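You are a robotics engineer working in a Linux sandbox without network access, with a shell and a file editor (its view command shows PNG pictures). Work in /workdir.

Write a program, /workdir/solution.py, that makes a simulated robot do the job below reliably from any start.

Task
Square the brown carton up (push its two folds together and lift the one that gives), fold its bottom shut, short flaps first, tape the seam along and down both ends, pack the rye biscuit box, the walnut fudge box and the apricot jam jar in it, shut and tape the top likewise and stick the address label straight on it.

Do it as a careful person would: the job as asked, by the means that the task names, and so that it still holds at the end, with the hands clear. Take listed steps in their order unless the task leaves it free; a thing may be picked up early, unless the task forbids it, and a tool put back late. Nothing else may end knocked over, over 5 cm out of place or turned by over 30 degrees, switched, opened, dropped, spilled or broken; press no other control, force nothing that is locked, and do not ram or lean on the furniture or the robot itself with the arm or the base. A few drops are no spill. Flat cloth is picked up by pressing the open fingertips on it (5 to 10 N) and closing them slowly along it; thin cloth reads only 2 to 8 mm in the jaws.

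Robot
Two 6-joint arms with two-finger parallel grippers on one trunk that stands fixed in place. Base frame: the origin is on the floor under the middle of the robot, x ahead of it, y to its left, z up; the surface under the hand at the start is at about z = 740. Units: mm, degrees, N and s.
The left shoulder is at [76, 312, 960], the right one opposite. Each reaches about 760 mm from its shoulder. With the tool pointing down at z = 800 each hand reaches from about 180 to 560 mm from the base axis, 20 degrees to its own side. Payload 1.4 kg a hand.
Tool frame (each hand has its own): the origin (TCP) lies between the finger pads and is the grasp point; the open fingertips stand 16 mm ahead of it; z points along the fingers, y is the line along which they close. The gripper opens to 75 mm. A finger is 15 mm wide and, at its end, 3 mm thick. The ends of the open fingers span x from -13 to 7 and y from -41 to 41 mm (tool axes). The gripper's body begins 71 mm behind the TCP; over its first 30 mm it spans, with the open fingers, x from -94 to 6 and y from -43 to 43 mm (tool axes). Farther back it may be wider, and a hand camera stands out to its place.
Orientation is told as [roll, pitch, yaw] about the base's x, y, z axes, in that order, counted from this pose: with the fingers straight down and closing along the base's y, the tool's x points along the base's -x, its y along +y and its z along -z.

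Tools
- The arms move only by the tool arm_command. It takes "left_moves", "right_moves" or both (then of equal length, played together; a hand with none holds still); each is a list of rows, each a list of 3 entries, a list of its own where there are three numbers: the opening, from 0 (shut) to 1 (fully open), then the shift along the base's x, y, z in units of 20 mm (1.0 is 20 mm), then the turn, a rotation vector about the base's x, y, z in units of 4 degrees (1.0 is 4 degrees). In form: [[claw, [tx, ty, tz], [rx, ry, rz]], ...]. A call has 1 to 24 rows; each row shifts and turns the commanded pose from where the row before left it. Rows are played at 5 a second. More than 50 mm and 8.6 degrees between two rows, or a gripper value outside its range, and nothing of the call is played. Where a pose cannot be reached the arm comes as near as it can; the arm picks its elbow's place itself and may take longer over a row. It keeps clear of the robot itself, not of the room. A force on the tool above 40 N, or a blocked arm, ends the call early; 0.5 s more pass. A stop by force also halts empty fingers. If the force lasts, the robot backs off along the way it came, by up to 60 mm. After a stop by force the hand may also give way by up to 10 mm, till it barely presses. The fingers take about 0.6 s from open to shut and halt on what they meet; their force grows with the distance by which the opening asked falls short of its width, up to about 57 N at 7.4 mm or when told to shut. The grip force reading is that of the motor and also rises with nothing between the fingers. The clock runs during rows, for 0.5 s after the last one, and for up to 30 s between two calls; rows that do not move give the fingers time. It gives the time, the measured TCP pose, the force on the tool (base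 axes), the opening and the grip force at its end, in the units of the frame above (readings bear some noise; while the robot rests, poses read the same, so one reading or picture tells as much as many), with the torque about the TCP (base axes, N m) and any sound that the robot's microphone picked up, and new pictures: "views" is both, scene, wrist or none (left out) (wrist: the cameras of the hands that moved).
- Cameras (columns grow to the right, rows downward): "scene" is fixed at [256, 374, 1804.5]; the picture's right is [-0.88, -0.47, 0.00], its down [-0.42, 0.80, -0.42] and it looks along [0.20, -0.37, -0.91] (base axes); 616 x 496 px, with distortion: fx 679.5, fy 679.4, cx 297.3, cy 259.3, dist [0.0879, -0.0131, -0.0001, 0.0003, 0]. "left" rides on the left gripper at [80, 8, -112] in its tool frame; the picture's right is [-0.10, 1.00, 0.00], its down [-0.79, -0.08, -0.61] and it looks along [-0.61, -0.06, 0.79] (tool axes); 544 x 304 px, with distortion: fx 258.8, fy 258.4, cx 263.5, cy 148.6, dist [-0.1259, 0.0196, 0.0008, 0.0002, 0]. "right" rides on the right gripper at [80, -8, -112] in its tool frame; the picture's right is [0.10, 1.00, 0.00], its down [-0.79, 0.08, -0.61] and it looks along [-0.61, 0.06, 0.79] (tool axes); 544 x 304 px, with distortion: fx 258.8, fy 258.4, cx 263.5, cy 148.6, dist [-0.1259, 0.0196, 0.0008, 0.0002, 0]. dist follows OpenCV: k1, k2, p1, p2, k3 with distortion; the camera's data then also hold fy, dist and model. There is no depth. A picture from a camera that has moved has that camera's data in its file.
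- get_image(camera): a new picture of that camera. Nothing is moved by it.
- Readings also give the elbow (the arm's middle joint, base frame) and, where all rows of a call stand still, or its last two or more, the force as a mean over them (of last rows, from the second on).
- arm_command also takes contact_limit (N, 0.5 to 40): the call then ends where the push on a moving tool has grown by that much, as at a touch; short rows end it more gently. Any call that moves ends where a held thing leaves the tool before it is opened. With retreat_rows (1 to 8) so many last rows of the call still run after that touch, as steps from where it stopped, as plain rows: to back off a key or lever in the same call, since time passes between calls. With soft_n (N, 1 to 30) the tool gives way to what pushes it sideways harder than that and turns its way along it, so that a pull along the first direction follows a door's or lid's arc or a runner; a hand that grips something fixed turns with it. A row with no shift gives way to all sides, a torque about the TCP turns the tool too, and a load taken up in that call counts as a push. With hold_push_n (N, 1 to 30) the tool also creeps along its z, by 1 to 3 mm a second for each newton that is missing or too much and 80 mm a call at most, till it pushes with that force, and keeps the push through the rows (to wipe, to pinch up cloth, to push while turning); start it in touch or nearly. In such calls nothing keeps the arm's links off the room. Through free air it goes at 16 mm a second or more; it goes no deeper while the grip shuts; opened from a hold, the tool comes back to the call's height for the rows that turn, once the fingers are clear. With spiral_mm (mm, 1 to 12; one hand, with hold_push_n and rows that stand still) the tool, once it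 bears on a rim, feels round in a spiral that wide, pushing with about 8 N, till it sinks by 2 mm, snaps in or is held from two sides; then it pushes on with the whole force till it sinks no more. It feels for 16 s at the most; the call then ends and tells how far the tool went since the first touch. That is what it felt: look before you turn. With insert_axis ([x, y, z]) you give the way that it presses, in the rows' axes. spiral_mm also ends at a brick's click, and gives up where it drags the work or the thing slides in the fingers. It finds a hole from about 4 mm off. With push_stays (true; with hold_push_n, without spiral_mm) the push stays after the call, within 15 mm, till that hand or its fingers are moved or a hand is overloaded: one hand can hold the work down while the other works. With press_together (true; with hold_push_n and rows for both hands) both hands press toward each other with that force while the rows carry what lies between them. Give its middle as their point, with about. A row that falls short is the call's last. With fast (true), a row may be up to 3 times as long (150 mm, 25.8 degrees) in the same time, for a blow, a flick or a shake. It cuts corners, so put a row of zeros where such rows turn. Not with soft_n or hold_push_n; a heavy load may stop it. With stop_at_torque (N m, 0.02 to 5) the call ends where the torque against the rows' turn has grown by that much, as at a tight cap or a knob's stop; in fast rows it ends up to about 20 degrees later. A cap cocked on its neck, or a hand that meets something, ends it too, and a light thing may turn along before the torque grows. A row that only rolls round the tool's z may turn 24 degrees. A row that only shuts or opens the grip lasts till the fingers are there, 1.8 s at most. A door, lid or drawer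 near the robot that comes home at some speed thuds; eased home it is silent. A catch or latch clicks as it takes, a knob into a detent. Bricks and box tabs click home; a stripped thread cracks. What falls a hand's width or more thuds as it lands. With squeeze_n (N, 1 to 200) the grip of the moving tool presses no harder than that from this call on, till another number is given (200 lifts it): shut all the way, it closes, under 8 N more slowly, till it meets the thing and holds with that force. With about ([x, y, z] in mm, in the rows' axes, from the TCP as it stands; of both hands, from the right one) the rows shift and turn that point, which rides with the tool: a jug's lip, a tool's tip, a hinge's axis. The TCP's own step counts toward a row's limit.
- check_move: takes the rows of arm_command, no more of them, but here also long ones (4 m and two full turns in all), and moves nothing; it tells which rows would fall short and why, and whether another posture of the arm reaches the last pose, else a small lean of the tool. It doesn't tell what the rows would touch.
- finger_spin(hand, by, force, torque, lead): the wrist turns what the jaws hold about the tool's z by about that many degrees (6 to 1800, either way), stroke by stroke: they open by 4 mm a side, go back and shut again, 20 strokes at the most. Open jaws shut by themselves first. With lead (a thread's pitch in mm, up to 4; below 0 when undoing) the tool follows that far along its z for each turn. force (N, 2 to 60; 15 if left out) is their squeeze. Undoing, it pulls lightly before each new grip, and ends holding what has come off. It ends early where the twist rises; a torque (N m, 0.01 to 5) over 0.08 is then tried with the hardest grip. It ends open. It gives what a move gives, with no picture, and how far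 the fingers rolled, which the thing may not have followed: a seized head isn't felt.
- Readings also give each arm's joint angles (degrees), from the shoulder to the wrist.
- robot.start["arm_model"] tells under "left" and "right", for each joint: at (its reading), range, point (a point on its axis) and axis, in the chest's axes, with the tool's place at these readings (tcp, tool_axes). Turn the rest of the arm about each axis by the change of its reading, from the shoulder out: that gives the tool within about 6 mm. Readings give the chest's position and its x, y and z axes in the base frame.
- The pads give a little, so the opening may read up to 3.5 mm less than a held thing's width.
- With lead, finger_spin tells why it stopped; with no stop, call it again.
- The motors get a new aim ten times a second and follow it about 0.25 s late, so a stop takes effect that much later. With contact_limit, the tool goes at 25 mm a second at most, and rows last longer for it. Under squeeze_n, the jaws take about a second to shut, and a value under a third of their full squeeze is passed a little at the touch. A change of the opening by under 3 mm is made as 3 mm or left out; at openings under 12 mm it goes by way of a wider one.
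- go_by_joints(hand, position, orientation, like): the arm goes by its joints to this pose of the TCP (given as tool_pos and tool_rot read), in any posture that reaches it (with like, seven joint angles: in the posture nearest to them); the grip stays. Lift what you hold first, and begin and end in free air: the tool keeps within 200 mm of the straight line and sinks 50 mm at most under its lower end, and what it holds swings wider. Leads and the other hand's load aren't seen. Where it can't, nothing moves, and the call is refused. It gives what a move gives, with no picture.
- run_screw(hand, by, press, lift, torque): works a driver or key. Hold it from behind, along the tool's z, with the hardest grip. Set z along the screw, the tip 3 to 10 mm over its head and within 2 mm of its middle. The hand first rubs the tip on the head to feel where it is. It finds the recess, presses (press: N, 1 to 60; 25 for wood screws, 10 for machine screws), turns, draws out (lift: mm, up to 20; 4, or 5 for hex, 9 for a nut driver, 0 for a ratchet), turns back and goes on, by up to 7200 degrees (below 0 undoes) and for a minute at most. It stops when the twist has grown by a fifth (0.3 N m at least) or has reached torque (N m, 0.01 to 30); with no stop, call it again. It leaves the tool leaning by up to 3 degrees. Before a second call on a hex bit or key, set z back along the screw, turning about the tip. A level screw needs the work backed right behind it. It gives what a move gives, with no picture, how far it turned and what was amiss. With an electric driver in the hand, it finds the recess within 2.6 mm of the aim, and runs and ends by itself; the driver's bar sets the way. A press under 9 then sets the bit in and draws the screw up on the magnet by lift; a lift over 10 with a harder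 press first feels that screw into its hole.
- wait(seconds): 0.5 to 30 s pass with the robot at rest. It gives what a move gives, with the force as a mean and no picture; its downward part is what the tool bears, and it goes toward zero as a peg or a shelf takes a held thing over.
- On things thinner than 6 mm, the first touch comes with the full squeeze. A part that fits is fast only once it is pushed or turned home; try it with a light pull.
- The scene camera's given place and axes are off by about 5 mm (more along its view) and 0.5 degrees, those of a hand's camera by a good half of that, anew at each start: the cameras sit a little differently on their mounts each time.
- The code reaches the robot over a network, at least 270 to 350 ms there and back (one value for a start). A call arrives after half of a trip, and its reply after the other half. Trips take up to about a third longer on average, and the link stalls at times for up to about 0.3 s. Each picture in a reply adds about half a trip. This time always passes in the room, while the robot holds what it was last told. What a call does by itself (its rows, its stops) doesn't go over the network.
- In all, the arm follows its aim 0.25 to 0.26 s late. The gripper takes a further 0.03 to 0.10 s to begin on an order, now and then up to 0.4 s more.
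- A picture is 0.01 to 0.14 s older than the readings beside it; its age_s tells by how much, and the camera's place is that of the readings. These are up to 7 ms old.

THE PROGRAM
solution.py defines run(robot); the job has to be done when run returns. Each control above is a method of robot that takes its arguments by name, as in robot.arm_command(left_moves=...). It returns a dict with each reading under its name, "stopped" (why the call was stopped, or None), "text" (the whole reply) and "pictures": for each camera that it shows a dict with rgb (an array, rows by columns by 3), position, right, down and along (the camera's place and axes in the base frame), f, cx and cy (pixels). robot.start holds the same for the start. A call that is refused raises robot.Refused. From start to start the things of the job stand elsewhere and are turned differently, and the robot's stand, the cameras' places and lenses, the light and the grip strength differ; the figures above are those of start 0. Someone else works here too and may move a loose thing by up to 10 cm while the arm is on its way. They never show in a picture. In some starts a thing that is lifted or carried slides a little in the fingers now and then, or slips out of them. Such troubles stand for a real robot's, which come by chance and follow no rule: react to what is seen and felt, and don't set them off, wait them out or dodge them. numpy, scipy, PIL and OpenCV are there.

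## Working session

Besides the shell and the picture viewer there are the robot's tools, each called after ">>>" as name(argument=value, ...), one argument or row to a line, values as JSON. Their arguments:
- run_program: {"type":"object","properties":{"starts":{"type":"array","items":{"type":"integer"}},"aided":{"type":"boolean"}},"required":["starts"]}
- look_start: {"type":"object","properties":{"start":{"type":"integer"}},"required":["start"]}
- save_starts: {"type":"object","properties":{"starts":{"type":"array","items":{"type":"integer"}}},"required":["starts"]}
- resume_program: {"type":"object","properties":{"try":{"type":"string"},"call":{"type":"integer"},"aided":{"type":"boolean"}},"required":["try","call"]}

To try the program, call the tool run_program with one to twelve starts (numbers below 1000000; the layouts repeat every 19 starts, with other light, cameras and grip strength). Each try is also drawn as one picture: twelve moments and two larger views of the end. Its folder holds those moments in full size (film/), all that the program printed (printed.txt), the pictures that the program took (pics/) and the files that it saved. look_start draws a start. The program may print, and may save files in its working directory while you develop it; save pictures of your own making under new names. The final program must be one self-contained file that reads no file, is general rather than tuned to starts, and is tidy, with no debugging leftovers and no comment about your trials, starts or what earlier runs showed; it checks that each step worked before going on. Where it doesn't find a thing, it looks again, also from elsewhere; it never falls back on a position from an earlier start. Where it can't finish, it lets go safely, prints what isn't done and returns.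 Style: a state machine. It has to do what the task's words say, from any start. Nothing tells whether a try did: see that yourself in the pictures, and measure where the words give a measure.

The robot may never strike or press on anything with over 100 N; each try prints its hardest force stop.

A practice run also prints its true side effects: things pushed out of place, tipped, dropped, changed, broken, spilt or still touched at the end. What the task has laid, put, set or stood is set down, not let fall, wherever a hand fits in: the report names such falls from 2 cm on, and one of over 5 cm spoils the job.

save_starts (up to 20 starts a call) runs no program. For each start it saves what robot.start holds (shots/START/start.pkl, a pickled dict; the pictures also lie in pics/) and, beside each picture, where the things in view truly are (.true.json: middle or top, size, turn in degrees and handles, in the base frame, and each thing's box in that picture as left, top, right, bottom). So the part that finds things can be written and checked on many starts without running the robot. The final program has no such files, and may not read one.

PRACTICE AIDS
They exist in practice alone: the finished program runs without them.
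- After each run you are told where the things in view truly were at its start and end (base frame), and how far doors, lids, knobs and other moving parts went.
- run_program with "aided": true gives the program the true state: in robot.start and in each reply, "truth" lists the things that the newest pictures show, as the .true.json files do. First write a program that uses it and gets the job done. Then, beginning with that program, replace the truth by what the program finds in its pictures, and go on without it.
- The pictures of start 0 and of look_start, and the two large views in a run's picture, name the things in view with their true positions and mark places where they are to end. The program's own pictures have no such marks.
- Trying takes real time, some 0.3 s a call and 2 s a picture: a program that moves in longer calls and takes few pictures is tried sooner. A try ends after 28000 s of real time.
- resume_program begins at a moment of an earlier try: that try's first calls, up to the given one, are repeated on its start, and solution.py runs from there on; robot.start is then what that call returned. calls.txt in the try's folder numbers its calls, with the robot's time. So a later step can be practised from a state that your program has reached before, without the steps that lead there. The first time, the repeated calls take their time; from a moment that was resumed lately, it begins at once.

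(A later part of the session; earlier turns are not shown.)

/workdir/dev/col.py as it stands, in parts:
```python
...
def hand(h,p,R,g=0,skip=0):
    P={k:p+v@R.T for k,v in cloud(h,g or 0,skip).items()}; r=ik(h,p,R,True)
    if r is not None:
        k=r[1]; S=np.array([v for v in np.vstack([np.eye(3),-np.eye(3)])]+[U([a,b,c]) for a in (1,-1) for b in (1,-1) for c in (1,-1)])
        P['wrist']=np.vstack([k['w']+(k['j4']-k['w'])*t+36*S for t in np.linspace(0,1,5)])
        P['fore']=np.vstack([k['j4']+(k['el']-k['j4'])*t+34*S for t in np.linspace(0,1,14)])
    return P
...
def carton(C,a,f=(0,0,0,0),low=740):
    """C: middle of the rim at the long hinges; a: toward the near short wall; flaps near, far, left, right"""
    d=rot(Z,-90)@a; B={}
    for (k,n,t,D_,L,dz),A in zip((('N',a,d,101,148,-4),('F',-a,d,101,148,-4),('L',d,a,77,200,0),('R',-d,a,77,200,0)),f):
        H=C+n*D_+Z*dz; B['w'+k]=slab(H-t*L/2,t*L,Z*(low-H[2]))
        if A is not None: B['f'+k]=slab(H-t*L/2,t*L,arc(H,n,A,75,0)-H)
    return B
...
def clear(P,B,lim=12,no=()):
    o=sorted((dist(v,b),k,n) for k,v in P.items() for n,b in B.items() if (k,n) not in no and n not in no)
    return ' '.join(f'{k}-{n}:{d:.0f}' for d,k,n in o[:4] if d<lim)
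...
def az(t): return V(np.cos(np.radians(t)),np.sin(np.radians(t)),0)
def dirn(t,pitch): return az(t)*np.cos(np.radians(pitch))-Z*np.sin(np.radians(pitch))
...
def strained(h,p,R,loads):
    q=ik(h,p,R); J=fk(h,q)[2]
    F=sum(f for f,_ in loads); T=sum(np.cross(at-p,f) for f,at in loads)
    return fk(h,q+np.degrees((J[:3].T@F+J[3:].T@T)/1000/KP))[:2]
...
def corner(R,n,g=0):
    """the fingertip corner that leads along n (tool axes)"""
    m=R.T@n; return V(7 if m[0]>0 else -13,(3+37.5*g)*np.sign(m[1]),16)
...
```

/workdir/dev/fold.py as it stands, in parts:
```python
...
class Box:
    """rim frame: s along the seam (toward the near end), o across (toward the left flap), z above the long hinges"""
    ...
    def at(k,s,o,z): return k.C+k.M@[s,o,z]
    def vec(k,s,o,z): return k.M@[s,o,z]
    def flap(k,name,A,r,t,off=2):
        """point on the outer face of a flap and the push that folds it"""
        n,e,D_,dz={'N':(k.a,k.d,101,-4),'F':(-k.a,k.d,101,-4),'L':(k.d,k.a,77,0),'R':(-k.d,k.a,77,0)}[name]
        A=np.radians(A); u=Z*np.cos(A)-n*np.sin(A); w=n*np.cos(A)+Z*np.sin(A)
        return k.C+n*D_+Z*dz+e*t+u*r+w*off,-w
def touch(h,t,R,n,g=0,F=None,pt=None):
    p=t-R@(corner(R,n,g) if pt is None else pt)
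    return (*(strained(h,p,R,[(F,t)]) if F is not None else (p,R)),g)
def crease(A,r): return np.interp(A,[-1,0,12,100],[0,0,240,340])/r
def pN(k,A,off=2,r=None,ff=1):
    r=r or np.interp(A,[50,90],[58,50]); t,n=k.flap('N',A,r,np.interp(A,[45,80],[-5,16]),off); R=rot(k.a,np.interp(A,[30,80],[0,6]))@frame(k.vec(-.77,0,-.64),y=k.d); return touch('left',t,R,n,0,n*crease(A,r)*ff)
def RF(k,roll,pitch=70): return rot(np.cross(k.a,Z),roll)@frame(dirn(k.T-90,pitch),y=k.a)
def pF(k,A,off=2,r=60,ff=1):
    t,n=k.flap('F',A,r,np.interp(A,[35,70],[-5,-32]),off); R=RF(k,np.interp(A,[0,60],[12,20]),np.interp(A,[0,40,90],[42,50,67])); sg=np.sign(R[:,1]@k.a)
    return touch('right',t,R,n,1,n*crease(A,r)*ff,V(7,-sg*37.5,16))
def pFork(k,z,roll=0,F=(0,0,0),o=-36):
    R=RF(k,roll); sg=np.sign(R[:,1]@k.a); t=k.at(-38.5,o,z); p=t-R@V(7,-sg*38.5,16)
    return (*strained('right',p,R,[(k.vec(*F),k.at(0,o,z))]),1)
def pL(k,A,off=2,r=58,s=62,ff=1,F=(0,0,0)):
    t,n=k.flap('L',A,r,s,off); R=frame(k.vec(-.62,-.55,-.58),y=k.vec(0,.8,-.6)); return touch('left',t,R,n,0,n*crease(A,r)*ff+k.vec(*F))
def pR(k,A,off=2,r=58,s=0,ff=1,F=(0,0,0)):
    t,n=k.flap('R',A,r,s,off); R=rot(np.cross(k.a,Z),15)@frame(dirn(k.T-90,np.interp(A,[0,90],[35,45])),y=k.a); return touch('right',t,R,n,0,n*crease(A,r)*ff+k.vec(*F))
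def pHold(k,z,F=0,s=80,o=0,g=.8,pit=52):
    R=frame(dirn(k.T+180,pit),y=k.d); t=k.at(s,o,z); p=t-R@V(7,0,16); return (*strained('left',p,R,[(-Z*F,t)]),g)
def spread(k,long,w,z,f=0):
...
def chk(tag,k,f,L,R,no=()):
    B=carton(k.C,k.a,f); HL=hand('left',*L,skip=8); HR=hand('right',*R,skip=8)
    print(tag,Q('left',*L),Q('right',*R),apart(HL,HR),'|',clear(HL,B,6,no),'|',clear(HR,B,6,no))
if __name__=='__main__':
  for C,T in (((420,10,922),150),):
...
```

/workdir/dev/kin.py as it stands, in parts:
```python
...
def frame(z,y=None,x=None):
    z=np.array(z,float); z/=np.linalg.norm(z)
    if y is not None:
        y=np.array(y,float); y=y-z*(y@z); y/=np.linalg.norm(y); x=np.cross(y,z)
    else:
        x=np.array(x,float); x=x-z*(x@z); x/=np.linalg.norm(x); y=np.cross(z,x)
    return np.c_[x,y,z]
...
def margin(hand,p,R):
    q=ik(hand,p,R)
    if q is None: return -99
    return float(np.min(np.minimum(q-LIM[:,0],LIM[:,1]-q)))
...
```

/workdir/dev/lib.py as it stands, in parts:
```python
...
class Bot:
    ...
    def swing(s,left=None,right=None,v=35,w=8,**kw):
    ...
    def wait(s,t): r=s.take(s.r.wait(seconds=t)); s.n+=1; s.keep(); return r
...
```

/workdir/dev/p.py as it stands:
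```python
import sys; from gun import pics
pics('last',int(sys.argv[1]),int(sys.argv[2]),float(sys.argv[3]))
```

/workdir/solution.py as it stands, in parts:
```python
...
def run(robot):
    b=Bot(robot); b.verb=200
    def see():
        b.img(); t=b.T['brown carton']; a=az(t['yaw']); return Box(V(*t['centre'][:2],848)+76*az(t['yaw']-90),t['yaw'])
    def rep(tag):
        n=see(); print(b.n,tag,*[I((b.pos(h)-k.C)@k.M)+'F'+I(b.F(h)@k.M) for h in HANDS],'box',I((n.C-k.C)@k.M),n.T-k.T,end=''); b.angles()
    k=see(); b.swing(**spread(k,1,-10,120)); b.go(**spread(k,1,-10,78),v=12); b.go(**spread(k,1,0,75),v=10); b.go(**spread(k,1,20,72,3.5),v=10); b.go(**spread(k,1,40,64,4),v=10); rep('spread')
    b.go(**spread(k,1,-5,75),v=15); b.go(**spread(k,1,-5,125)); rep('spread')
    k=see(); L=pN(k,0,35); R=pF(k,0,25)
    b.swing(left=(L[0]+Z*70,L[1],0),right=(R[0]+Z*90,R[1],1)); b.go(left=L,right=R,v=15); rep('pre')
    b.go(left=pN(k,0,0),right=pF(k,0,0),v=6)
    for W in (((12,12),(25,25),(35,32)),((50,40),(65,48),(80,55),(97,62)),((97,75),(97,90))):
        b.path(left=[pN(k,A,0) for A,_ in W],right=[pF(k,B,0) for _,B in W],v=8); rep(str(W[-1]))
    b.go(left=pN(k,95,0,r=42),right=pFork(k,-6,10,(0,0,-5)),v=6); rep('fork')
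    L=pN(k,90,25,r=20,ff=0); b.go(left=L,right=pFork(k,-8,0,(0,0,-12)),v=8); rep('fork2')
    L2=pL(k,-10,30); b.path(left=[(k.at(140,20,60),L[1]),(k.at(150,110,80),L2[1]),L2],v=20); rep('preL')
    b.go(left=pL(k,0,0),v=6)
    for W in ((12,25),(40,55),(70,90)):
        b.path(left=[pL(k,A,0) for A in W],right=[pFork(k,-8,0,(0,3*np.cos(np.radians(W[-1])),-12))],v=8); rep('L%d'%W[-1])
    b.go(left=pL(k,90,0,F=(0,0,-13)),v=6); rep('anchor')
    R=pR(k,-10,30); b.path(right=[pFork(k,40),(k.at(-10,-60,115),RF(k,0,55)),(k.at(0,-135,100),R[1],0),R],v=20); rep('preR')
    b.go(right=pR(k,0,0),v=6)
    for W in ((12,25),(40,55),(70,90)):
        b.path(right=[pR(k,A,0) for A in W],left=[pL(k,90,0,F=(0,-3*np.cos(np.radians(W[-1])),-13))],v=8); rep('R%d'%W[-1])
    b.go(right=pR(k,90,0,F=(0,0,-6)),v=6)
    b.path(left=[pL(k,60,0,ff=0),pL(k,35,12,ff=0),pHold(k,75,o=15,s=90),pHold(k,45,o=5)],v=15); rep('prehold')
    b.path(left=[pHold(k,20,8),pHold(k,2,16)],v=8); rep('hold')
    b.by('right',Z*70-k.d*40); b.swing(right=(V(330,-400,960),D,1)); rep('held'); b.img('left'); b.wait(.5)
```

View /workdir/v/a.png

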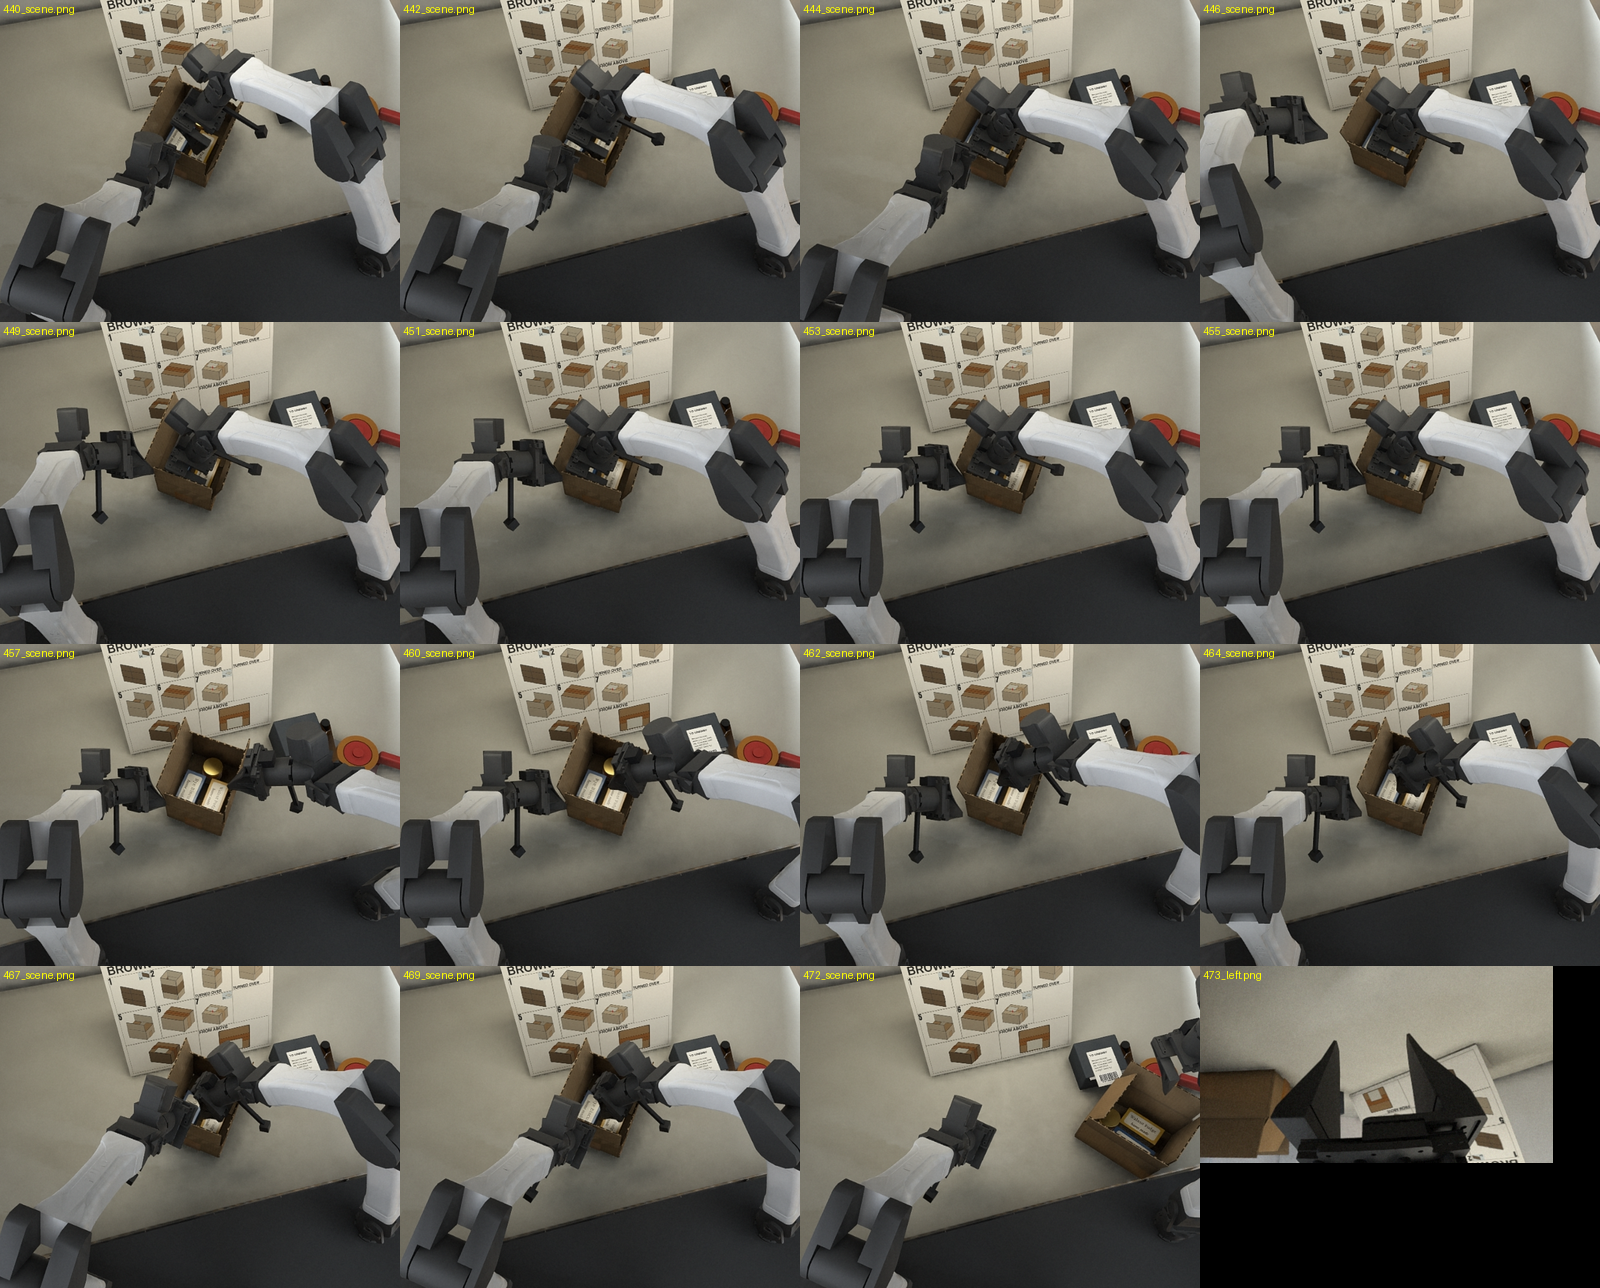

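```bash
cd /workdir; cp solution.py dev/x_fold.py; python3 - <<'E'
s=open('solution.py').read()
i=s.index("    k=see(); b.swing(**spread"); 
s=s[:i]+"""    k=see(); b.go(left=pN(k,0,0),right=pF(k,0,0),v=6); rep('0')
    for A in (4,8,12,16,20,25,30):
        b.go(left=pN(k,A,0),right=pF(k,A,0),v=6); print('   cmd',I((b.cmd['left'][0]-k.C)@k.M),I((pN(k,A,0,ff=0)[0]-k.C)@k.M),b.last['left_wrist_torque']); rep(A)
    b.img('left')
"""
open('solution.py','w').write(s)
E
sed -n '353,358p' runs/076_start7/calls.txt
```

```text
353 589.3 s get_image
354 591.7 s arm_command
355 593.8 s arm_command
356 594.1 s get_image
357 596.4 s arm_command
358 598.9 s arm_command
```

>>> resume_program(
  try="076_start7",
  call=355,
  aided=true,
)

```text
start 7: the program ran to its end; ended at 610 s after 18 calls; force stops 0; side effects: parcel left top is still touched; parcel right top is still touched; picture: runs/077_start7/film.png
truly, at the start (base frame, mm): brown carton middle [359.0, 25.0, 742.0], turned -90.0 degrees; rye biscuit box middle [400.0, 240.0, 760.0], turned -90.0 degrees; brown carton inside top [312.0, 25.0, 818.0], turned -90.0 degrees; walnut fudge box middle [305.0, 212.0, 758.0], turned -80.0 degrees; apricot jam jar middle [495.0, 230.0, 765.0], turned -90.0 degrees; address label middle [485.0, -320.0, 815.0], turned -90.0 degrees; brown carton back wall middle [359.0, -125.0, 751.0], turned to 178.0 degrees (shut 90.0, open 0.0); brown carton back bottom flap middle [268.0, -125.0, 751.0], turned to 0.0 degrees (shut 90.0, open 0.0); brown carton back top flap middle [451.0, -125.0, 751.0], turned to 0.0 degrees (shut 90.0, open 0.0); brown carton front bottom flap middle [268.0, 25.0, 742.0], turned to 0.0 degrees (shut 90.0, open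 0.0); brown carton left wall middle [359.0, 50.0, 748.0], turned to 2.0 degrees (shut 90.0, open 0.0); brown carton left bottom flap middle [272.0, 50.0, 748.0], turned to 0.0 degrees (shut 90.0, open 0.0); brown carton left top flap middle [447.0, 50.0, 748.0], turned to 0.0 degrees (shut 90.0, open 0.0); brown carton front top flap middle [451.0, 25.0, 742.0], turned to 0.0 degrees (shut 90.0, open 0.0); label feeder middle [515.0, -320.0, 777.0], turned -90.0 degrees; red tape gun middle [386.0, -455.0, 769.0], turned 0.0 degrees
truly, at the end (base frame, mm): brown carton middle [386.0, -44.0, 795.0], turned 145.0 degrees; rye biscuit box middle [435.0, 64.0, 767.0], turned 141.0 degrees; brown carton inside top [431.0, 18.0, 748.0], turned 145.0 degrees; walnut fudge box middle [398.0, 4.0, 765.0], turned 143.0 degrees; apricot jam jar middle [481.0, -16.0, 772.0], turned -114.0 degrees; address label middle [485.0, -320.0, 815.0], turned -90.0 degrees; brown carton right top flap middle [357.0, 70.0, 882.0], turned to 12.8 degrees (shut 90.0, open 0.0); brown carton left top flap middle [502.0, -31.0, 878.0], turned to 29.0 degrees (shut 90.0, open 0.0); brown carton right wall middle [351.0, 75.0, 795.0], turned to 92.4 degrees (shut 90.0, open 0.0); brown carton front top flap middle [382.0, -50.0, 886.0], turned to -11.2 degrees (shut 90.0, open 0.0); brown carton back top flap middle [486.0, 85.0, 885.0], turned to -14.6 degrees (shut 90.0, open 0.0); brown carton left wall middle [517.0, -43.0, 795.0], turned to 92.4 degrees (shut 90.0, open 0.0); brown carton right bottom flap middle [381.0, 52.0, 746.0], turned to 89.7 degrees (shut 90.0, open 0.0); brown carton back wall middle [481.0, 77.0, 795.0], turned to 87.6 degrees (shut 90.0, open 0.0); brown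 carton left bottom flap middle [486.0, -19.0, 746.0], turned to 89.7 degrees (shut 90.0, open 0.0); brown carton front bottom flap middle [409.0, -13.0, 742.0], turned to 89.8 degrees (shut 90.0, open 0.0)
truly, parts that move: brown carton back wall turns from 90 (shut) to 0 (open) degrees: 178 at the start, 87.6 to 178 on the way, 87.6 at the end; brown carton back bottom flap turns from 90 (shut) to 0 (open) degrees: 0 at the start, 0 to 89.8 on the way, 89.8 at the end; brown carton back top flap turns from 90 (shut) to 0 (open) degrees: 0 at the start, -33.8 to 0 on the way, -14.6 at the end; brown carton front bottom flap turns from 90 (shut) to 0 (open) degrees: 0 at the start, 0 to 89.8 on the way, 89.8 at the end; brown carton left wall turns from 90 (shut) to 0 (open) degrees: 2 at the start, 2 to 92.4 on the way, 92.4 at the end; brown carton left bottom flap turns from 90 (shut) to 0 (open) degrees: 0 at the start, 0 to 89.7 on the way, 89.7 at the end; brown carton left top flap turns from 90 (shut) to 0 (open) degrees: 0 at the start, -1.4 to 29 on the way, 29 at the end; brown carton front top flap turns from 90 (shut) to 0 (open) degrees: 0 at the start, -27.6 to 5.6 on the way, -11.2 at the end
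state restored
3 0 (123,-6,54)F(3,0,0) (-71,-14,79)F(-4,3,-1) box (0,0,0) 0.0     btf=-15 bw=88 fbf=90 ftf=-11 lbf=90 ltf=1 lw=92 rbf=90 rtf=-1 rw=92 (386,-44,795,145,90)
   cmd (114,-8,57) (118,-8,54) [0.02, -0.05, 0.02]
5 4 (115,-6,57)F(3,0,0) (-66,-14,80)F(0,-3,0) box (0,0,0) 0.0     btf=-15 bw=88 fbf=90 ftf=-11 lbf=90 ltf=5 lw=92 rbf=90 rtf=1 rw=92 (386,-44,795,145,90)
   cmd (107,-8,59) (114,-8,54) [0.04, 0.03, 0.01]
7 8 (113,-6,56)F(4,1,0) (-62,-14,80)F(-4,-1,0) box (0,0,0) 0.0     btf=-15 bw=88 fbf=90 ftf=-11 lbf=90 ltf=9 lw=92 rbf=90 rtf=3 rw=92 (386,-44,795,145,90)
   cmd (101,-9,61) (110,-8,53) [-0.01, -0.02, 0.01]
9 12 (110,-6,54)F(5,-1,1) (-57,-13,80)F(-5,0,1) box (0,0,0) 0.0     btf=-15 bw=88 fbf=90 ftf=-11 lbf=90 ltf=13 lw=92 rbf=90 rtf=7 rw=92 (386,-44,795,145,90)
   cmd (98,-2,59) (106,-2,52) [-0.03, -0.03, 0.05]
11 16 (107,1,52)F(7,0,0) (-55,-13,79)F(-3,-3,0) box (0,0,0) 0.0     btf=-15 bw=88 fbf=90 ftf=-11 lbf=90 ltf=15 lw=92 rbf=90 rtf=10 rw=92 (386,-44,795,145,90)
   cmd (95,-8,57) (102,-8,51) [-0.01, -0.04, -0.02]
13 20 (107,-6,49)F(8,1,1) (-53,-12,78)F(-4,1,2) box (0,0,0) 0.0     btf=-15 bw=88 fbf=90 ftf=-11 lbf=90 ltf=18 lw=92 rbf=90 rtf=12 rw=92 (386,-44,795,145,90)
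   cmd (91,-8,53) (97,-8,49) [-0.07, -0.03, 0.04]
15 25 (107,-5,41)F(9,0,0) (-49,-12,77)F(-2,-5,3) box (0,0,0) 0.0     btf=-15 bw=88 fbf=90 ftf=-11 lbf=90 ltf=22 lw=92 rbf=90 rtf=12 rw=92 (386,-44,795,145,90)
   cmd (88,-8,50) (93,-8,46) [-0.03, -0.01, 0.01]
17 30 (108,-5,35)F(10,1,1) (-43,-11,75)F(-5,0,3) box (0,0,0) 0.0     btf=-15 bw=88 fbf=90 ftf=-11 lbf=90 ltf=29 lw=92 rbf=90 rtf=13 rw=92 (386,-44,795,145,90)
```

```bash
cd /workdir; python3 dev/p.py 2 2 1.2
```

```text
(no output)
```

View /workdir/v/a.png

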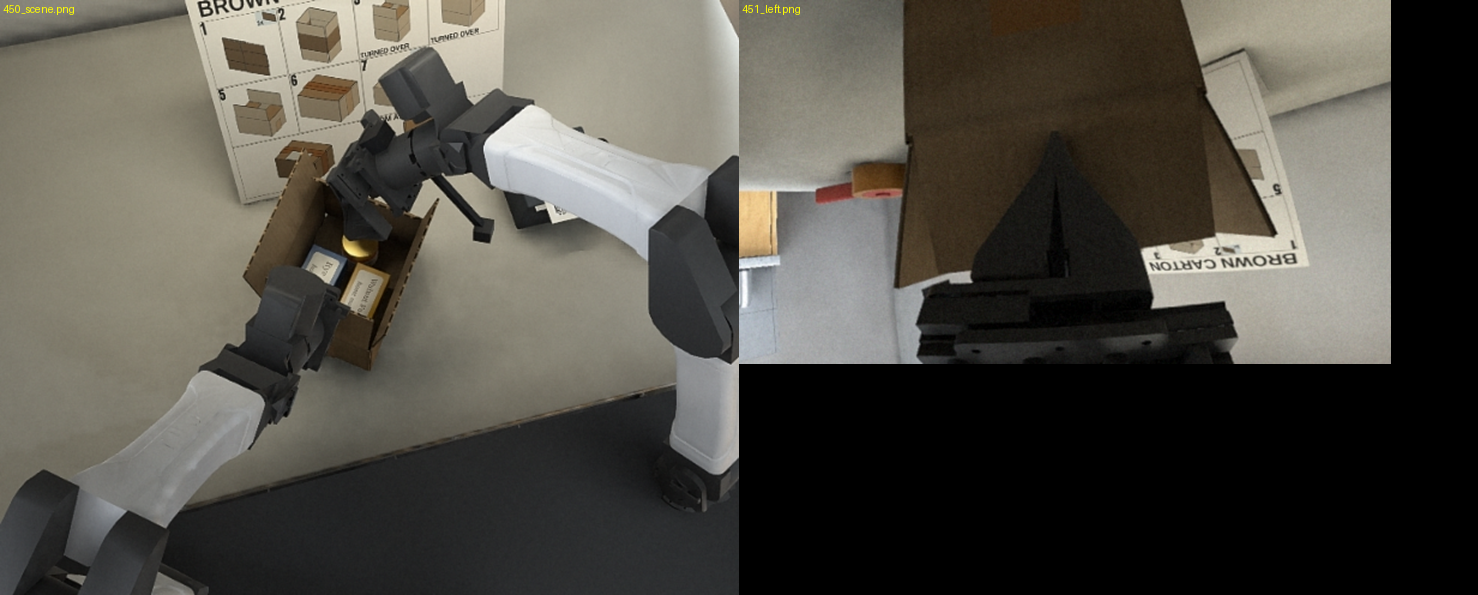

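```bash
cd /workdir/dev; cat >> fold.py <<'E'
def give(h,p,R,t,F):
    s,Rs=strained(h,p,R,[(F,t)]); return -(s+Rs@R.T@(t-p)-t)
E
cat > t.py <<'E'
from fold import *
for zh in (922,848):
  k=Box((420,10,zh),150); print('zh',zh)
  for psi,pit in ((0,40),(0,25),(0,15),(30,15),(30,25),(45,20),(45,35),(60,30),(60,45),(75,30),(75,45),(90,40)):
    o=f'N psi{psi} p{pit}: '
    for A in (0,15,40,65,90):
        t,n=k.flap('N',A,60,0); R=frame(dirn(k.T+180-psi,pit),y=az(k.T-90-psi)); p=t-R@corner(R,n); m=margin('left',p,R)
        if m<-50: o+=' none |'; continue
        u=U(t-k.flap('N',A,10,0)[0]); g=give('left',p,R,t,n*6); c=clear(hand('left',p,R,0,8),carton(k.C,k.a,(A,0,-10,-10)),3)
        o+=f' m{m:.0f} r{g@u:.0f} n{g@n:.0f} {c[:13]}|'
    print(o)
  for pit in (5,15,25,35):
    o=f'R p{pit}: '
    for A in (0,15,40,65,90):
        t,n=k.flap('R',A,60,0); R=frame(dirn(k.T-90,pit),y=k.a); p=t-R@corner(R,n); m=margin('right',p,R)
        u=U(t-k.flap('R',A,10,0)[0]); g=give('right',p,R,t,n*6); o+=f' m{m:.0f} r{g@u:.0f} n{g@n:.0f}|'
    print(o)
E
python3 t.py
```

```text
zh 922
N psi0 p40:  m44 r-15 n-14 finger-fN:3| m46 r-12 n-7 | m53 r-3 n-2 | m53 r9 n-5 | m50 r16 n-16 |
N psi0 p25:  m27 r-13 n-7 | m29 r-7 n-3 | m36 r4 n-2 | m36 r15 n-10 | m33 r16 n-23 |
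N psi0 p15:  m17 r-10 n-4 | m19 r-3 n-1 | m25 r8 n-3 | m25 r16 n-14 | m24 r14 n-26 |
N psi30 p15:  m19 r-10 n-7 | m25 r-6 n-5 | m27 r5 n-5 | m28 r14 n-13 | m27 r12 n-23 body-fL:-1|
N psi30 p25:  m29 r-12 n-11 | m31 r-8 n-6 | m38 r2 n-4 | m38 r12 n-9 | m36 r14 n-20 body-fL:-2|
N psi45 p20:  m31 r-8 n-11 finger-fN:3| m37 r-7 n-9 | m40 r0 n-6 body-fL:1| m40 r8 n-10 body-fL:-1| m39 r11 n-17 body-fL:-1 ne|
N psi45 p35:  m46 r-11 n-16 finger-fN:3| m49 r-10 n-11 | m51 r-4 n-6 | m51 r6 n-7 | m51 r12 n-15 body-fL:0|
N psi60 p30:  m33 r-6 n-15 finger-fN:2| m34 r-6 n-12 | m35 r-4 n-9 | m35 r3 n-8 body-fL:1| m35 r8 n-13 stalk-fL:-1 b|
N psi60 p45:  m42 r-8 n-21 finger-fN:1| m42 r-10 n-16 | m43 r-9 n-10 | m47 r-0 n-6 | m50 r9 n-10 stalk-fL:-1|
N psi75 p30:  m28 r-4 n-16 finger-fN:-0| m28 r-6 n-17 finger-fN:1| m29 r-5 n-12 | m29 r-0 n-10 body-fL:2| m29 r5 n-12 body-fL:-2 ne|
N psi75 p45:  m25 r-5 n-21 finger-fN:-1| m24 r-9 n-21 finger-fN:2| m26 r-9 n-13 | m29 r-3 n-8 | m34 r5 n-9 stalk-fL:3|
N psi90 p40:  m5 r-2 n-24 finger-fN:-1| m4 r-6 n-22 finger-fN:-1| m5 r-8 n-16 finger-fN:3| m7 r-5 n-11 | m12 r2 n-9 |
R p5:  m20 r-5 n-2| m24 r-0 n-1| m28 r10 n-5| m29 r15 n-17| m22 r9 n-26|
R p15:  m28 r-8 n-4| m30 r-2 n-1| m37 r8 n-3| m37 r14 n-13| m36 r12 n-24|
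R p25:  m38 r-11 n-7| m40 r-6 n-3| m47 r4 n-2| m47 r13 n-10| m45 r14 n-21|
R p35:  m49 r-13 n-11| m52 r-9 n-5| m59 r-0 n-2| m58 r11 n-7| m56 r15 n-18|
zh 848
N psi0 p40:  m31 r-16 n-15 finger-fN:3| m33 r-13 n-8 | m41 r-4 n-2 | m42 r9 n-4 | m41 r17 n-15 |
N psi0 p25:  m16 r-14 n-8 | m18 r-8 n-3 | m25 r3 n-1 | m27 r14 n-8 | m27 r17 n-22 |
N psi0 p15:  m7 r-11 n-5 | m10 r-4 n-1 | m17 r7 n-2 | m19 r16 n-12 | m16 r14 n-25 |
N psi30 p15:  m9 r-10 n-9 | m15 r-7 n-5 | m19 r4 n-4 | m22 r13 n-11 | m21 r13 n-22 body-fL:-1|
N psi30 p25:  m17 r-13 n-12 | m20 r-9 n-6 | m27 r1 n-3 | m29 r12 n-8 | m30 r15 n-19 body-fL:-2|
N psi45 p20:  m21 r-9 n-12 finger-fN:3| m27 r-8 n-10 | m31 r-1 n-6 body-fL:1| m33 r8 n-9 body-fL:-1| m33 r11 n-17 body-fL:-1 ne|
N psi45 p35:  m34 r-12 n-17 finger-fN:3| m37 r-11 n-11 | m44 r-5 n-6 | m45 r6 n-6 | m45 r13 n-14 body-fL:0|
N psi60 p30:  m33 r-7 n-16 finger-fN:2| m34 r-7 n-13 | m35 r-5 n-9 | m35 r3 n-8 body-fL:1| m35 r9 n-13 stalk-fL:-1 b|
N psi60 p45:  m49 r-9 n-22 finger-fN:1| m49 r-11 n-17 | m50 r-10 n-10 | m50 r-0 n-5 | m50 r10 n-10 stalk-fL:-1|
N psi75 p30:  m28 r-5 n-16 finger-fN:-0| m28 r-7 n-17 finger-fN:1| m29 r-6 n-12 | m29 r-0 n-10 body-fL:2| m29 r5 n-12 body-fL:-2 ne|
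N psi75 p45:  m41 r-6 n-22 finger-fN:-1| m41 r-10 n-22 finger-fN:2| m42 r-10 n-13 | m44 r-3 n-7 | m44 r6 n-8 stalk-fL:3|
N psi90 p40:  m19 r-3 n-25 finger-fN:-1| m19 r-7 n-22 finger-fN:-1| m20 r-9 n-16 finger-fN:3| m20 r-5 n-10 | m20 r2 n-9 |
R p5:  m5 r-5 n-2| m13 r-1 n-1| m11 r9 n-5| m6 r14 n-15| m1 r9 n-25|
R p15:  m20 r-9 n-4| m22 r-3 n-1| m29 r7 n-3| m31 r14 n-12| m26 r12 n-23|
R p25:  m27 r-12 n-7| m30 r-7 n-3| m37 r3 n-1| m39 r13 n-9| m39 r15 n-21|
R p35:  m37 r-14 n-11| m40 r-10 n-5| m48 r-1 n-2| m49 r11 n-6| m48 r16 n-17|
```

```bash
cd /workdir/dev; python3 - <<'E'
s=open('fold.py').read()
s=s.replace("[0,0,240,340]","[0,0,340,420]")
s=s.replace("@frame(k.vec(-.77,0,-.64),y=k.d)","@frame(dirn(k.T+180,np.interp(A,[15,45,85],[22,32,44])),y=k.d)").replace("[58,50]","[61,50]")
s=s.replace("np.interp(A,[0,90],[35,45])","np.interp(A,[15,45,90],[18,32,52])").replace("def pR(k,A,off=2,r=58,","def pR(k,A,off=2,r=60,")
s=s.replace("if __name__","""class Follow:
    \"\"\"paths whose ends are checked against the readings; what is missing is added to the next ones\"\"\"
    def __init__(s,b): s.b=b; s.e={h:np.zeros(3) for h in HANDS}
    def path(s,gain=.6,lim=16,**W):
        kw={k:W.pop(k) for k in list(W) if k not in HANDS}
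        r=s.b.path(**{h:[(w[0]+s.e[h],*w[1:3]) for w in x] for h,x in W.items()},**kw)
        for h,x in W.items():
            e=s.e[h]+gain*(x[-1][3]-s.b.pos(h)); s.e[h]=e*min(1,lim/max(np.linalg.norm(e),1e-6))
        return r
if __name__""")
s=s.replace("return (*(strained(h,p,R,[(F,t)]) if F is not None else (p,R)),g)","return (*(strained(h,p,R,[(F,t)]) if F is not None else (p,R)),g,p)")
s=s.replace("[(k.vec(*F),k.at(0,o,z))]),1)","[(k.vec(*F),k.at(0,o,z))]),1,p)").replace("[(-Z*F,t)]),g)","[(-Z*F,t)]),g,p)").replace("hand('left',*L,skip=8)","hand('left',*L[:3],skip=8)").replace("hand('right',*R,skip=8)","hand('right',*R[:3],skip=8)")
open('fold.py','w').write(s)
E
python3 fold.py | sed -n 9,30p | cut -c1-110; cd ..; cat > solution.py <<'E'
import sys; sys.path.insert(0,'/workdir/dev')
from fold import *
def run(robot):
    b=Bot(robot); b.verb=200
    def see():
        b.img(); t=b.T['brown carton']; a=az(t['yaw']); return Box(V(*t['centre'][:2],848)+76*az(t['yaw']-90),t['yaw'])
    def rep(tag):
        n=see(); print(b.n,tag,*[I((b.pos(h)-k.C)@k.M)+'F'+I(b.F(h)@k.M) for h in HANDS],'box',I((n.C-k.C)@k.M),n.T-k.T,*[f"{c}{b.T[x+' top flap']['now']:.0f}" for c,x in zip('NFLR',('right','left','back','front')) if x+' top flap' in b.fresh])
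        if np.linalg.norm(n.C-k.C)>28: raise SystemExit
    k=see(); L=pN(k,0,30); R=pF(k,0,22); S=Follow(b)
    b.swing(left=(L[0]+Z*80,pN(k,60)[1],0),right=(R[0]+Z*90,R[1],1)); S.path(left=[L],right=[R],v=15); rep('pre')
    S.path(left=[pN(k,0,0)],right=[pF(k,0,0)],v=6)
    for W in (((7,7),(14,14)),((22,22),(30,30)),((40,35),(50,40)),((65,48),(80,55),(97,62)),((97,75),(97,90))):
        S.path(left=[pN(k,A,0) for A,_ in W],right=[pF(k,B,0) for _,B in W],v=8); rep(str(W[-1]))
    S.path(left=[pN(k,95,0,r=40)],right=[pFork(k,-6,10,(0,0,-6))],v=6); rep('fork')
    L=pN(k,90,25,r=15,ff=0); b.go(left=L,right=pFork(k,-8,0,(0,0,-14)),v=8); rep('fork2')
    L2=pL(k,-13,25); b.path(left=[(k.at(150,20,60),L[1]),(k.at(160,120,80),L2[1]),L2],v=20); rep('preL'); S=Follow(b)
    S.path(left=[pL(k,-13,0)],v=6)
    for W in ((0,12),(25,40),(55,70),(90,)):
        b.go(right=pFork(k,-8,0,(0,3*np.cos(np.radians(W[-1])),-14))); S.path(left=[pL(k,A,0) for A in W],v=8); rep('L%d'%W[-1])
    b.go(left=pL(k,90,0,F=(0,0,-13)),v=6); rep('anchor'); k=see()
    R=pR(k,-12,25); b.path(right=[pFork(k,40),(k.at(-10,-60,115),RF(k,0,55)),(k.at(0,-150,110),pR(k,60)[1],0),R],v=20); rep('preR')
    S.path(right=[pR(k,-12,0)],v=6)
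    for W in ((0,12),(25,40),(55,70),(90,)):
        b.go(left=pL(k,90,0,F=(0,-3*np.cos(np.radians(W[-1])),-13))); S.path(right=[pR(k,A,0) for A in W],v=8); rep('R%d'%W[-1])
    b.go(right=pR(k,90,0,F=(0,0,-6)),v=6)
    b.path(left=[pL(k,60,0,ff=0),pL(k,35,12,ff=0),pHold(k,75,o=15,s=90),pHold(k,45,o=5)],v=15); rep('prehold')
    b.path(left=[pHold(k,20,8),pHold(k,2,18)],v=8); rep('hold')
    b.by('right',Z*90-k.d*40); b.swing(right=(V(330,-400,960),D,1)); rep('held'); b.img('left'); b.wait(.5)
E
```

```text
S0,0 (52,-25,150,-12,110,9)m25 (23,25,79,38,56,-20)m50 finger/finger:134 |  | finger-fF:2
S30,30 (48,-15,137,-4,106,8)m38 (26,27,73,47,57,-18)m41 finger/finger:64 |  | 
S50,40 (44,-8,129,2,100,10)m46 (27,28,73,50,57,-18)m38 finger/finger:37 |  | 
S65,48 (41,-4,126,5,96,10)m49 (27,29,72,53,57,-19)m35 finger/finger:28 |  | 
S80,55 (38,0,124,9,92,10)m51 (27,30,70,56,58,-20)m32 finger/finger:21 |  | 
S95,62 (38,1,125,8,91,10)m50 (28,31,69,59,58,-20)m29 finger/finger:18 |  | 
S95,75 (38,1,125,8,91,10)m50 (29,34,67,63,60,-22)m25 finger/finger:14 |  | 
S95,90 (38,1,125,8,91,10)m50 (30,39,61,68,62,-23)m20 finger/finger:10 |  | 
fork (38,-2,128,8,92,10)m47 (35,34,70,61,75,-21)m27 finger/finger:3 |  | 
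fork (38,1,125,8,91,10)m50 (35,34,70,61,75,-21)m27 finger/finger:1 |  | 
L0 (8,9,107,32,43,4)m41 (39,30,77,54,83,-20)m34 finger/finger:59 | finger-fL:4 | 
L30 (13,6,112,25,46,10)m44 (39,30,77,54,83,-20)m34 finger/finger:34 |  | 
L60 (17,5,117,17,48,15)m46 (39,30,77,54,83,-20)m34 finger/finger:19 |  | 
L90 (19,7,122,9,49,16)m47 (39,30,77,54,83,-20)m34 body/finger:24 | finger-fL:5 | 
R0 (19,7,122,9,49,16)m47 (19,-7,141,-20,46,-2)m34 finger/finger:132 | finger-fL:5 | 
R45 (19,7,122,9,49,16)m47 (26,5,116,8,54,-8)m52 finger/finger:85 | finger-fL:5 | 
R90 (19,7,122,9,49,16)m47 (31,24,90,36,62,-16)m52 finger/finger:51 | finger-fL:5 | 
hold (43,-1,108,36,98,10)m52 (31,24,90,36,62,-16)m52 finger/body:34 |  | 
hold (43,1,118,24,98,10)m57 (31,24,90,36,62,-16)m52 finger/body:24 |  | 
```

>>> resume_program(
  try="076_start7",
  call=351,
  aided=true,
)

```text
start 7: the program ran to its end; ended at 630 s after 31 calls; force stops 0; side effects: parcel left top is still touched; parcel back top is still touched; parcel right top is still touched; picture: runs/078_start7/film.png
truly, at the start (base frame, mm): brown carton middle [359.0, 25.0, 742.0], turned -90.0 degrees; rye biscuit box middle [400.0, 240.0, 760.0], turned -90.0 degrees; brown carton inside top [312.0, 25.0, 818.0], turned -90.0 degrees; walnut fudge box middle [305.0, 212.0, 758.0], turned -80.0 degrees; apricot jam jar middle [495.0, 230.0, 765.0], turned -90.0 degrees; address label middle [485.0, -320.0, 815.0], turned -90.0 degrees; brown carton back wall middle [359.0, -125.0, 751.0], turned to 178.0 degrees (shut 90.0, open 0.0); brown carton back bottom flap middle [268.0, -125.0, 751.0], turned to 0.0 degrees (shut 90.0, open 0.0); brown carton back top flap middle [451.0, -125.0, 751.0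], turned to 0.0 degrees (shut 90.0, open 0.0); brown carton front bottom flap middle [268.0, 25.0, 742.0], turned to 0.0 degrees (shut 90.0, open 0.0); brown carton left wall middle [359.0, 50.0, 748.0], turned to 2.0 degrees (shut 90.0, open 0.0); brown carton left bottom flap middle [272.0, 50.0, 748.0], turned to 0.0 degrees (shut 90.0, open 0.0); brown carton left top flap middle [447.0, 50.0, 748.0], turned to 0.0 degrees (shut 90.0, open 0.0); brown carton front top flap middle [451.0, 25.0, 742.0], turned to 0.0 degrees (shut 90.0, open 0.0); label feeder middle [515.0, -320.0, 777.0], turned -90.0 degrees; red tape gun middle [386.0, -455.0, 769.0], turned 0.0 degrees
truly, at the end (base frame, mm): brown carton middle [380.0, -74.0, 795.0], turned 160.0 degrees; rye biscuit box middle [399.0, 43.0, 767.0], turned 157.0 degrees; walnut fudge box middle [378.0, -24.0, 765.0], turned 158.0 degrees; apricot jam jar middle [464.0, -22.0, 772.0], turned -99.0 degrees; address label middle [485.0, -320.0, 815.0], turned -90.0 degrees; brown carton back top flap middle [438.0, 65.0, 887.0], turned to 4.5 degrees (shut 90.0, open 0.0); brown carton right top flap middle [348.0, 18.0, 834.0], turned to 105.7 degrees (shut 90.0, open 0.0); brown carton left top flap middle [471.0, -24.0, 835.0], turned to 104.0 degrees (shut 90.0, open 0.0); brown carton front top flap middle [378.0, -81.0, 885.0], turned to -11.1 degrees (shut 90.0, open 0.0); brown carton back wall middle [439.0, 68.0, 795.0], turned to 87.6 degrees (shut 90.0, open 0.0); brown carton front bottom flap middle [394.0, -38.0, 742.0], turned to 89.8 degrees (shut 90.0, open 0.0); brown carton left wall middle [505.0, -38.0, 795.0], turned to 92.4 degrees (shut 90.0, open 0.0); brown carton right wall middle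 [314.0, 32.0, 795.0], turned to 92.4 degrees (shut 90.0, open 0.0); brown carton back bottom flap middle [426.0, 32.0, 742.0], turned to 89.8 degrees (shut 90.0, open 0.0); brown carton left bottom flap middle [470.0, -23.0, 746.0], turned to 89.7 degrees (shut 90.0, open 0.0); parcel leaflet middle [705.0, -70.0, 873.0], turned -90.0 degrees
truly, parts that move: brown carton back wall turns from 90 (shut) to 0 (open) degrees: 178 at the start, 87.6 to 178 on the way, 87.6 at the end; brown carton back bottom flap turns from 90 (shut) to 0 (open) degrees: 0 at the start, 0 to 89.8 on the way, 89.8 at the end; brown carton back top flap turns from 90 (shut) to 0 (open) degrees: 0 at the start, -33.8 to 11.2 on the way, 4.5 at the end; brown carton front bottom flap turns from 90 (shut) to 0 (open) degrees: 0 at the start, 0 to 89.8 on the way, 89.8 at the end; brown carton left wall turns from 90 (shut) to 0 (open) degrees: 2 at the start, 2 to 92.4 on the way, 92.4 at the end; brown carton left bottom flap turns from 90 (shut) to 0 (open) degrees: 0 at the start, 0 to 89.7 on the way, 89.7 at the end; brown carton left top flap turns from 90 (shut) to 0 (open) degrees: 0 at the start, -1.4 to 104 on the way, 104 at the end; brown carton front top flap turns from 90 (shut) to 0 (open) degrees: 0 at the start, -27.6 to 5.6 on the way, -11.1 at the end
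4 pre (150,-9,53)F(0,0,2) (-90,-11,84)F(1,-1,1) box (0,0,0) 0.0 N-1 F-1 L-15 R-11
7 (14, 14) (106,-8,48)F(8,0,4) (-52,-12,78)F(-6,1,1) box (-2,-1,0) -1.0 N17 F19 L-15 R-11
9 (30, 30) (90,-7,51)F(8,0,0) (-39,-10,72)F(-2,-3,1) box (-2,-1,0) -1.0 N32 F35 L-15 R-11
  [10] hands 19 apart in row 3/4
11 (50, 40) (70,-5,45)F(9,-1,3) (-29,-13,69)F(-1,-3,2) box (-3,0,0) -1.0 N56 F46 L-15 R-11
  [12] hands 19 apart in row 0/10
13 (97, 62) (58,13,8)F(-2,0,2) (-18,-25,56)F(-2,0,4) box (-3,0,0) -1.0 N108 F65 L-15 R-11
15 (97, 90) (59,14,6)F(-2,-1,3) (-15,-30,23)F(1,-2,3) box (-3,0,0) -1.0 N110 F96 L-15 R-11
17 fork (77,16,1)F(1,-1,1) (-8,-33,18)F(-5,4,4) box (-3,0,0) -1.0 N132 F95 L-15 R-11
19 fork2 (92,15,37)F(-2,0,-1) (-1,-37,1)F(-1,0,4) box (-3,0,0) -1.0 N104 F102 L-15 R-11
21 preL (65,128,63)F(3,-3,0) (-1,-38,1)F(0,0,2) box (-3,0,0) -1.0 N104 F102 L-15 R-11
25 L12 (69,74,68)F(-2,5,-2) (0,-38,1)F(-1,-3,3) box (0,-4,0) 1.0 N105 F103 L8 R-11
28 L40 (70,54,51)F(-2,5,0) (1,-43,1)F(0,0,3) box (5,-16,0) 8.0 N105 F103 L11 R-11
31 L70 (69,40,26)F(1,4,2) (2,-48,-1)F(-1,-1,3) box (7,-31,0) 15.0 N106 F104 L4 R-11
```

```bash
cd /workdir; r=$(ls -d runs/* | tail -1); tail -1 $r/calls.txt; head -n 5 $r/printed.txt; python3 dev/p.py 12 4 .65
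```

```text
382 629.3 s get_image
4 pre (150,-9,53)F(0,0,2) (-90,-11,84)F(1,-1,1) box (0,0,0) 0.0 N-1 F-1 L-15 R-11
7 (14, 14) (106,-8,48)F(8,0,4) (-52,-12,78)F(-6,1,1) box (-2,-1,0) -1.0 N17 F19 L-15 R-11
9 (30, 30) (90,-7,51)F(8,0,0) (-39,-10,72)F(-2,-3,1) box (-2,-1,0) -1.0 N32 F35 L-15 R-11
  [10] hands 19 apart in row 3/4
11 (50, 40) (70,-5,45)F(9,-1,3) (-29,-13,69)F(-1,-3,2) box (-3,0,0) -1.0 N56 F46 L-15 R-11
```

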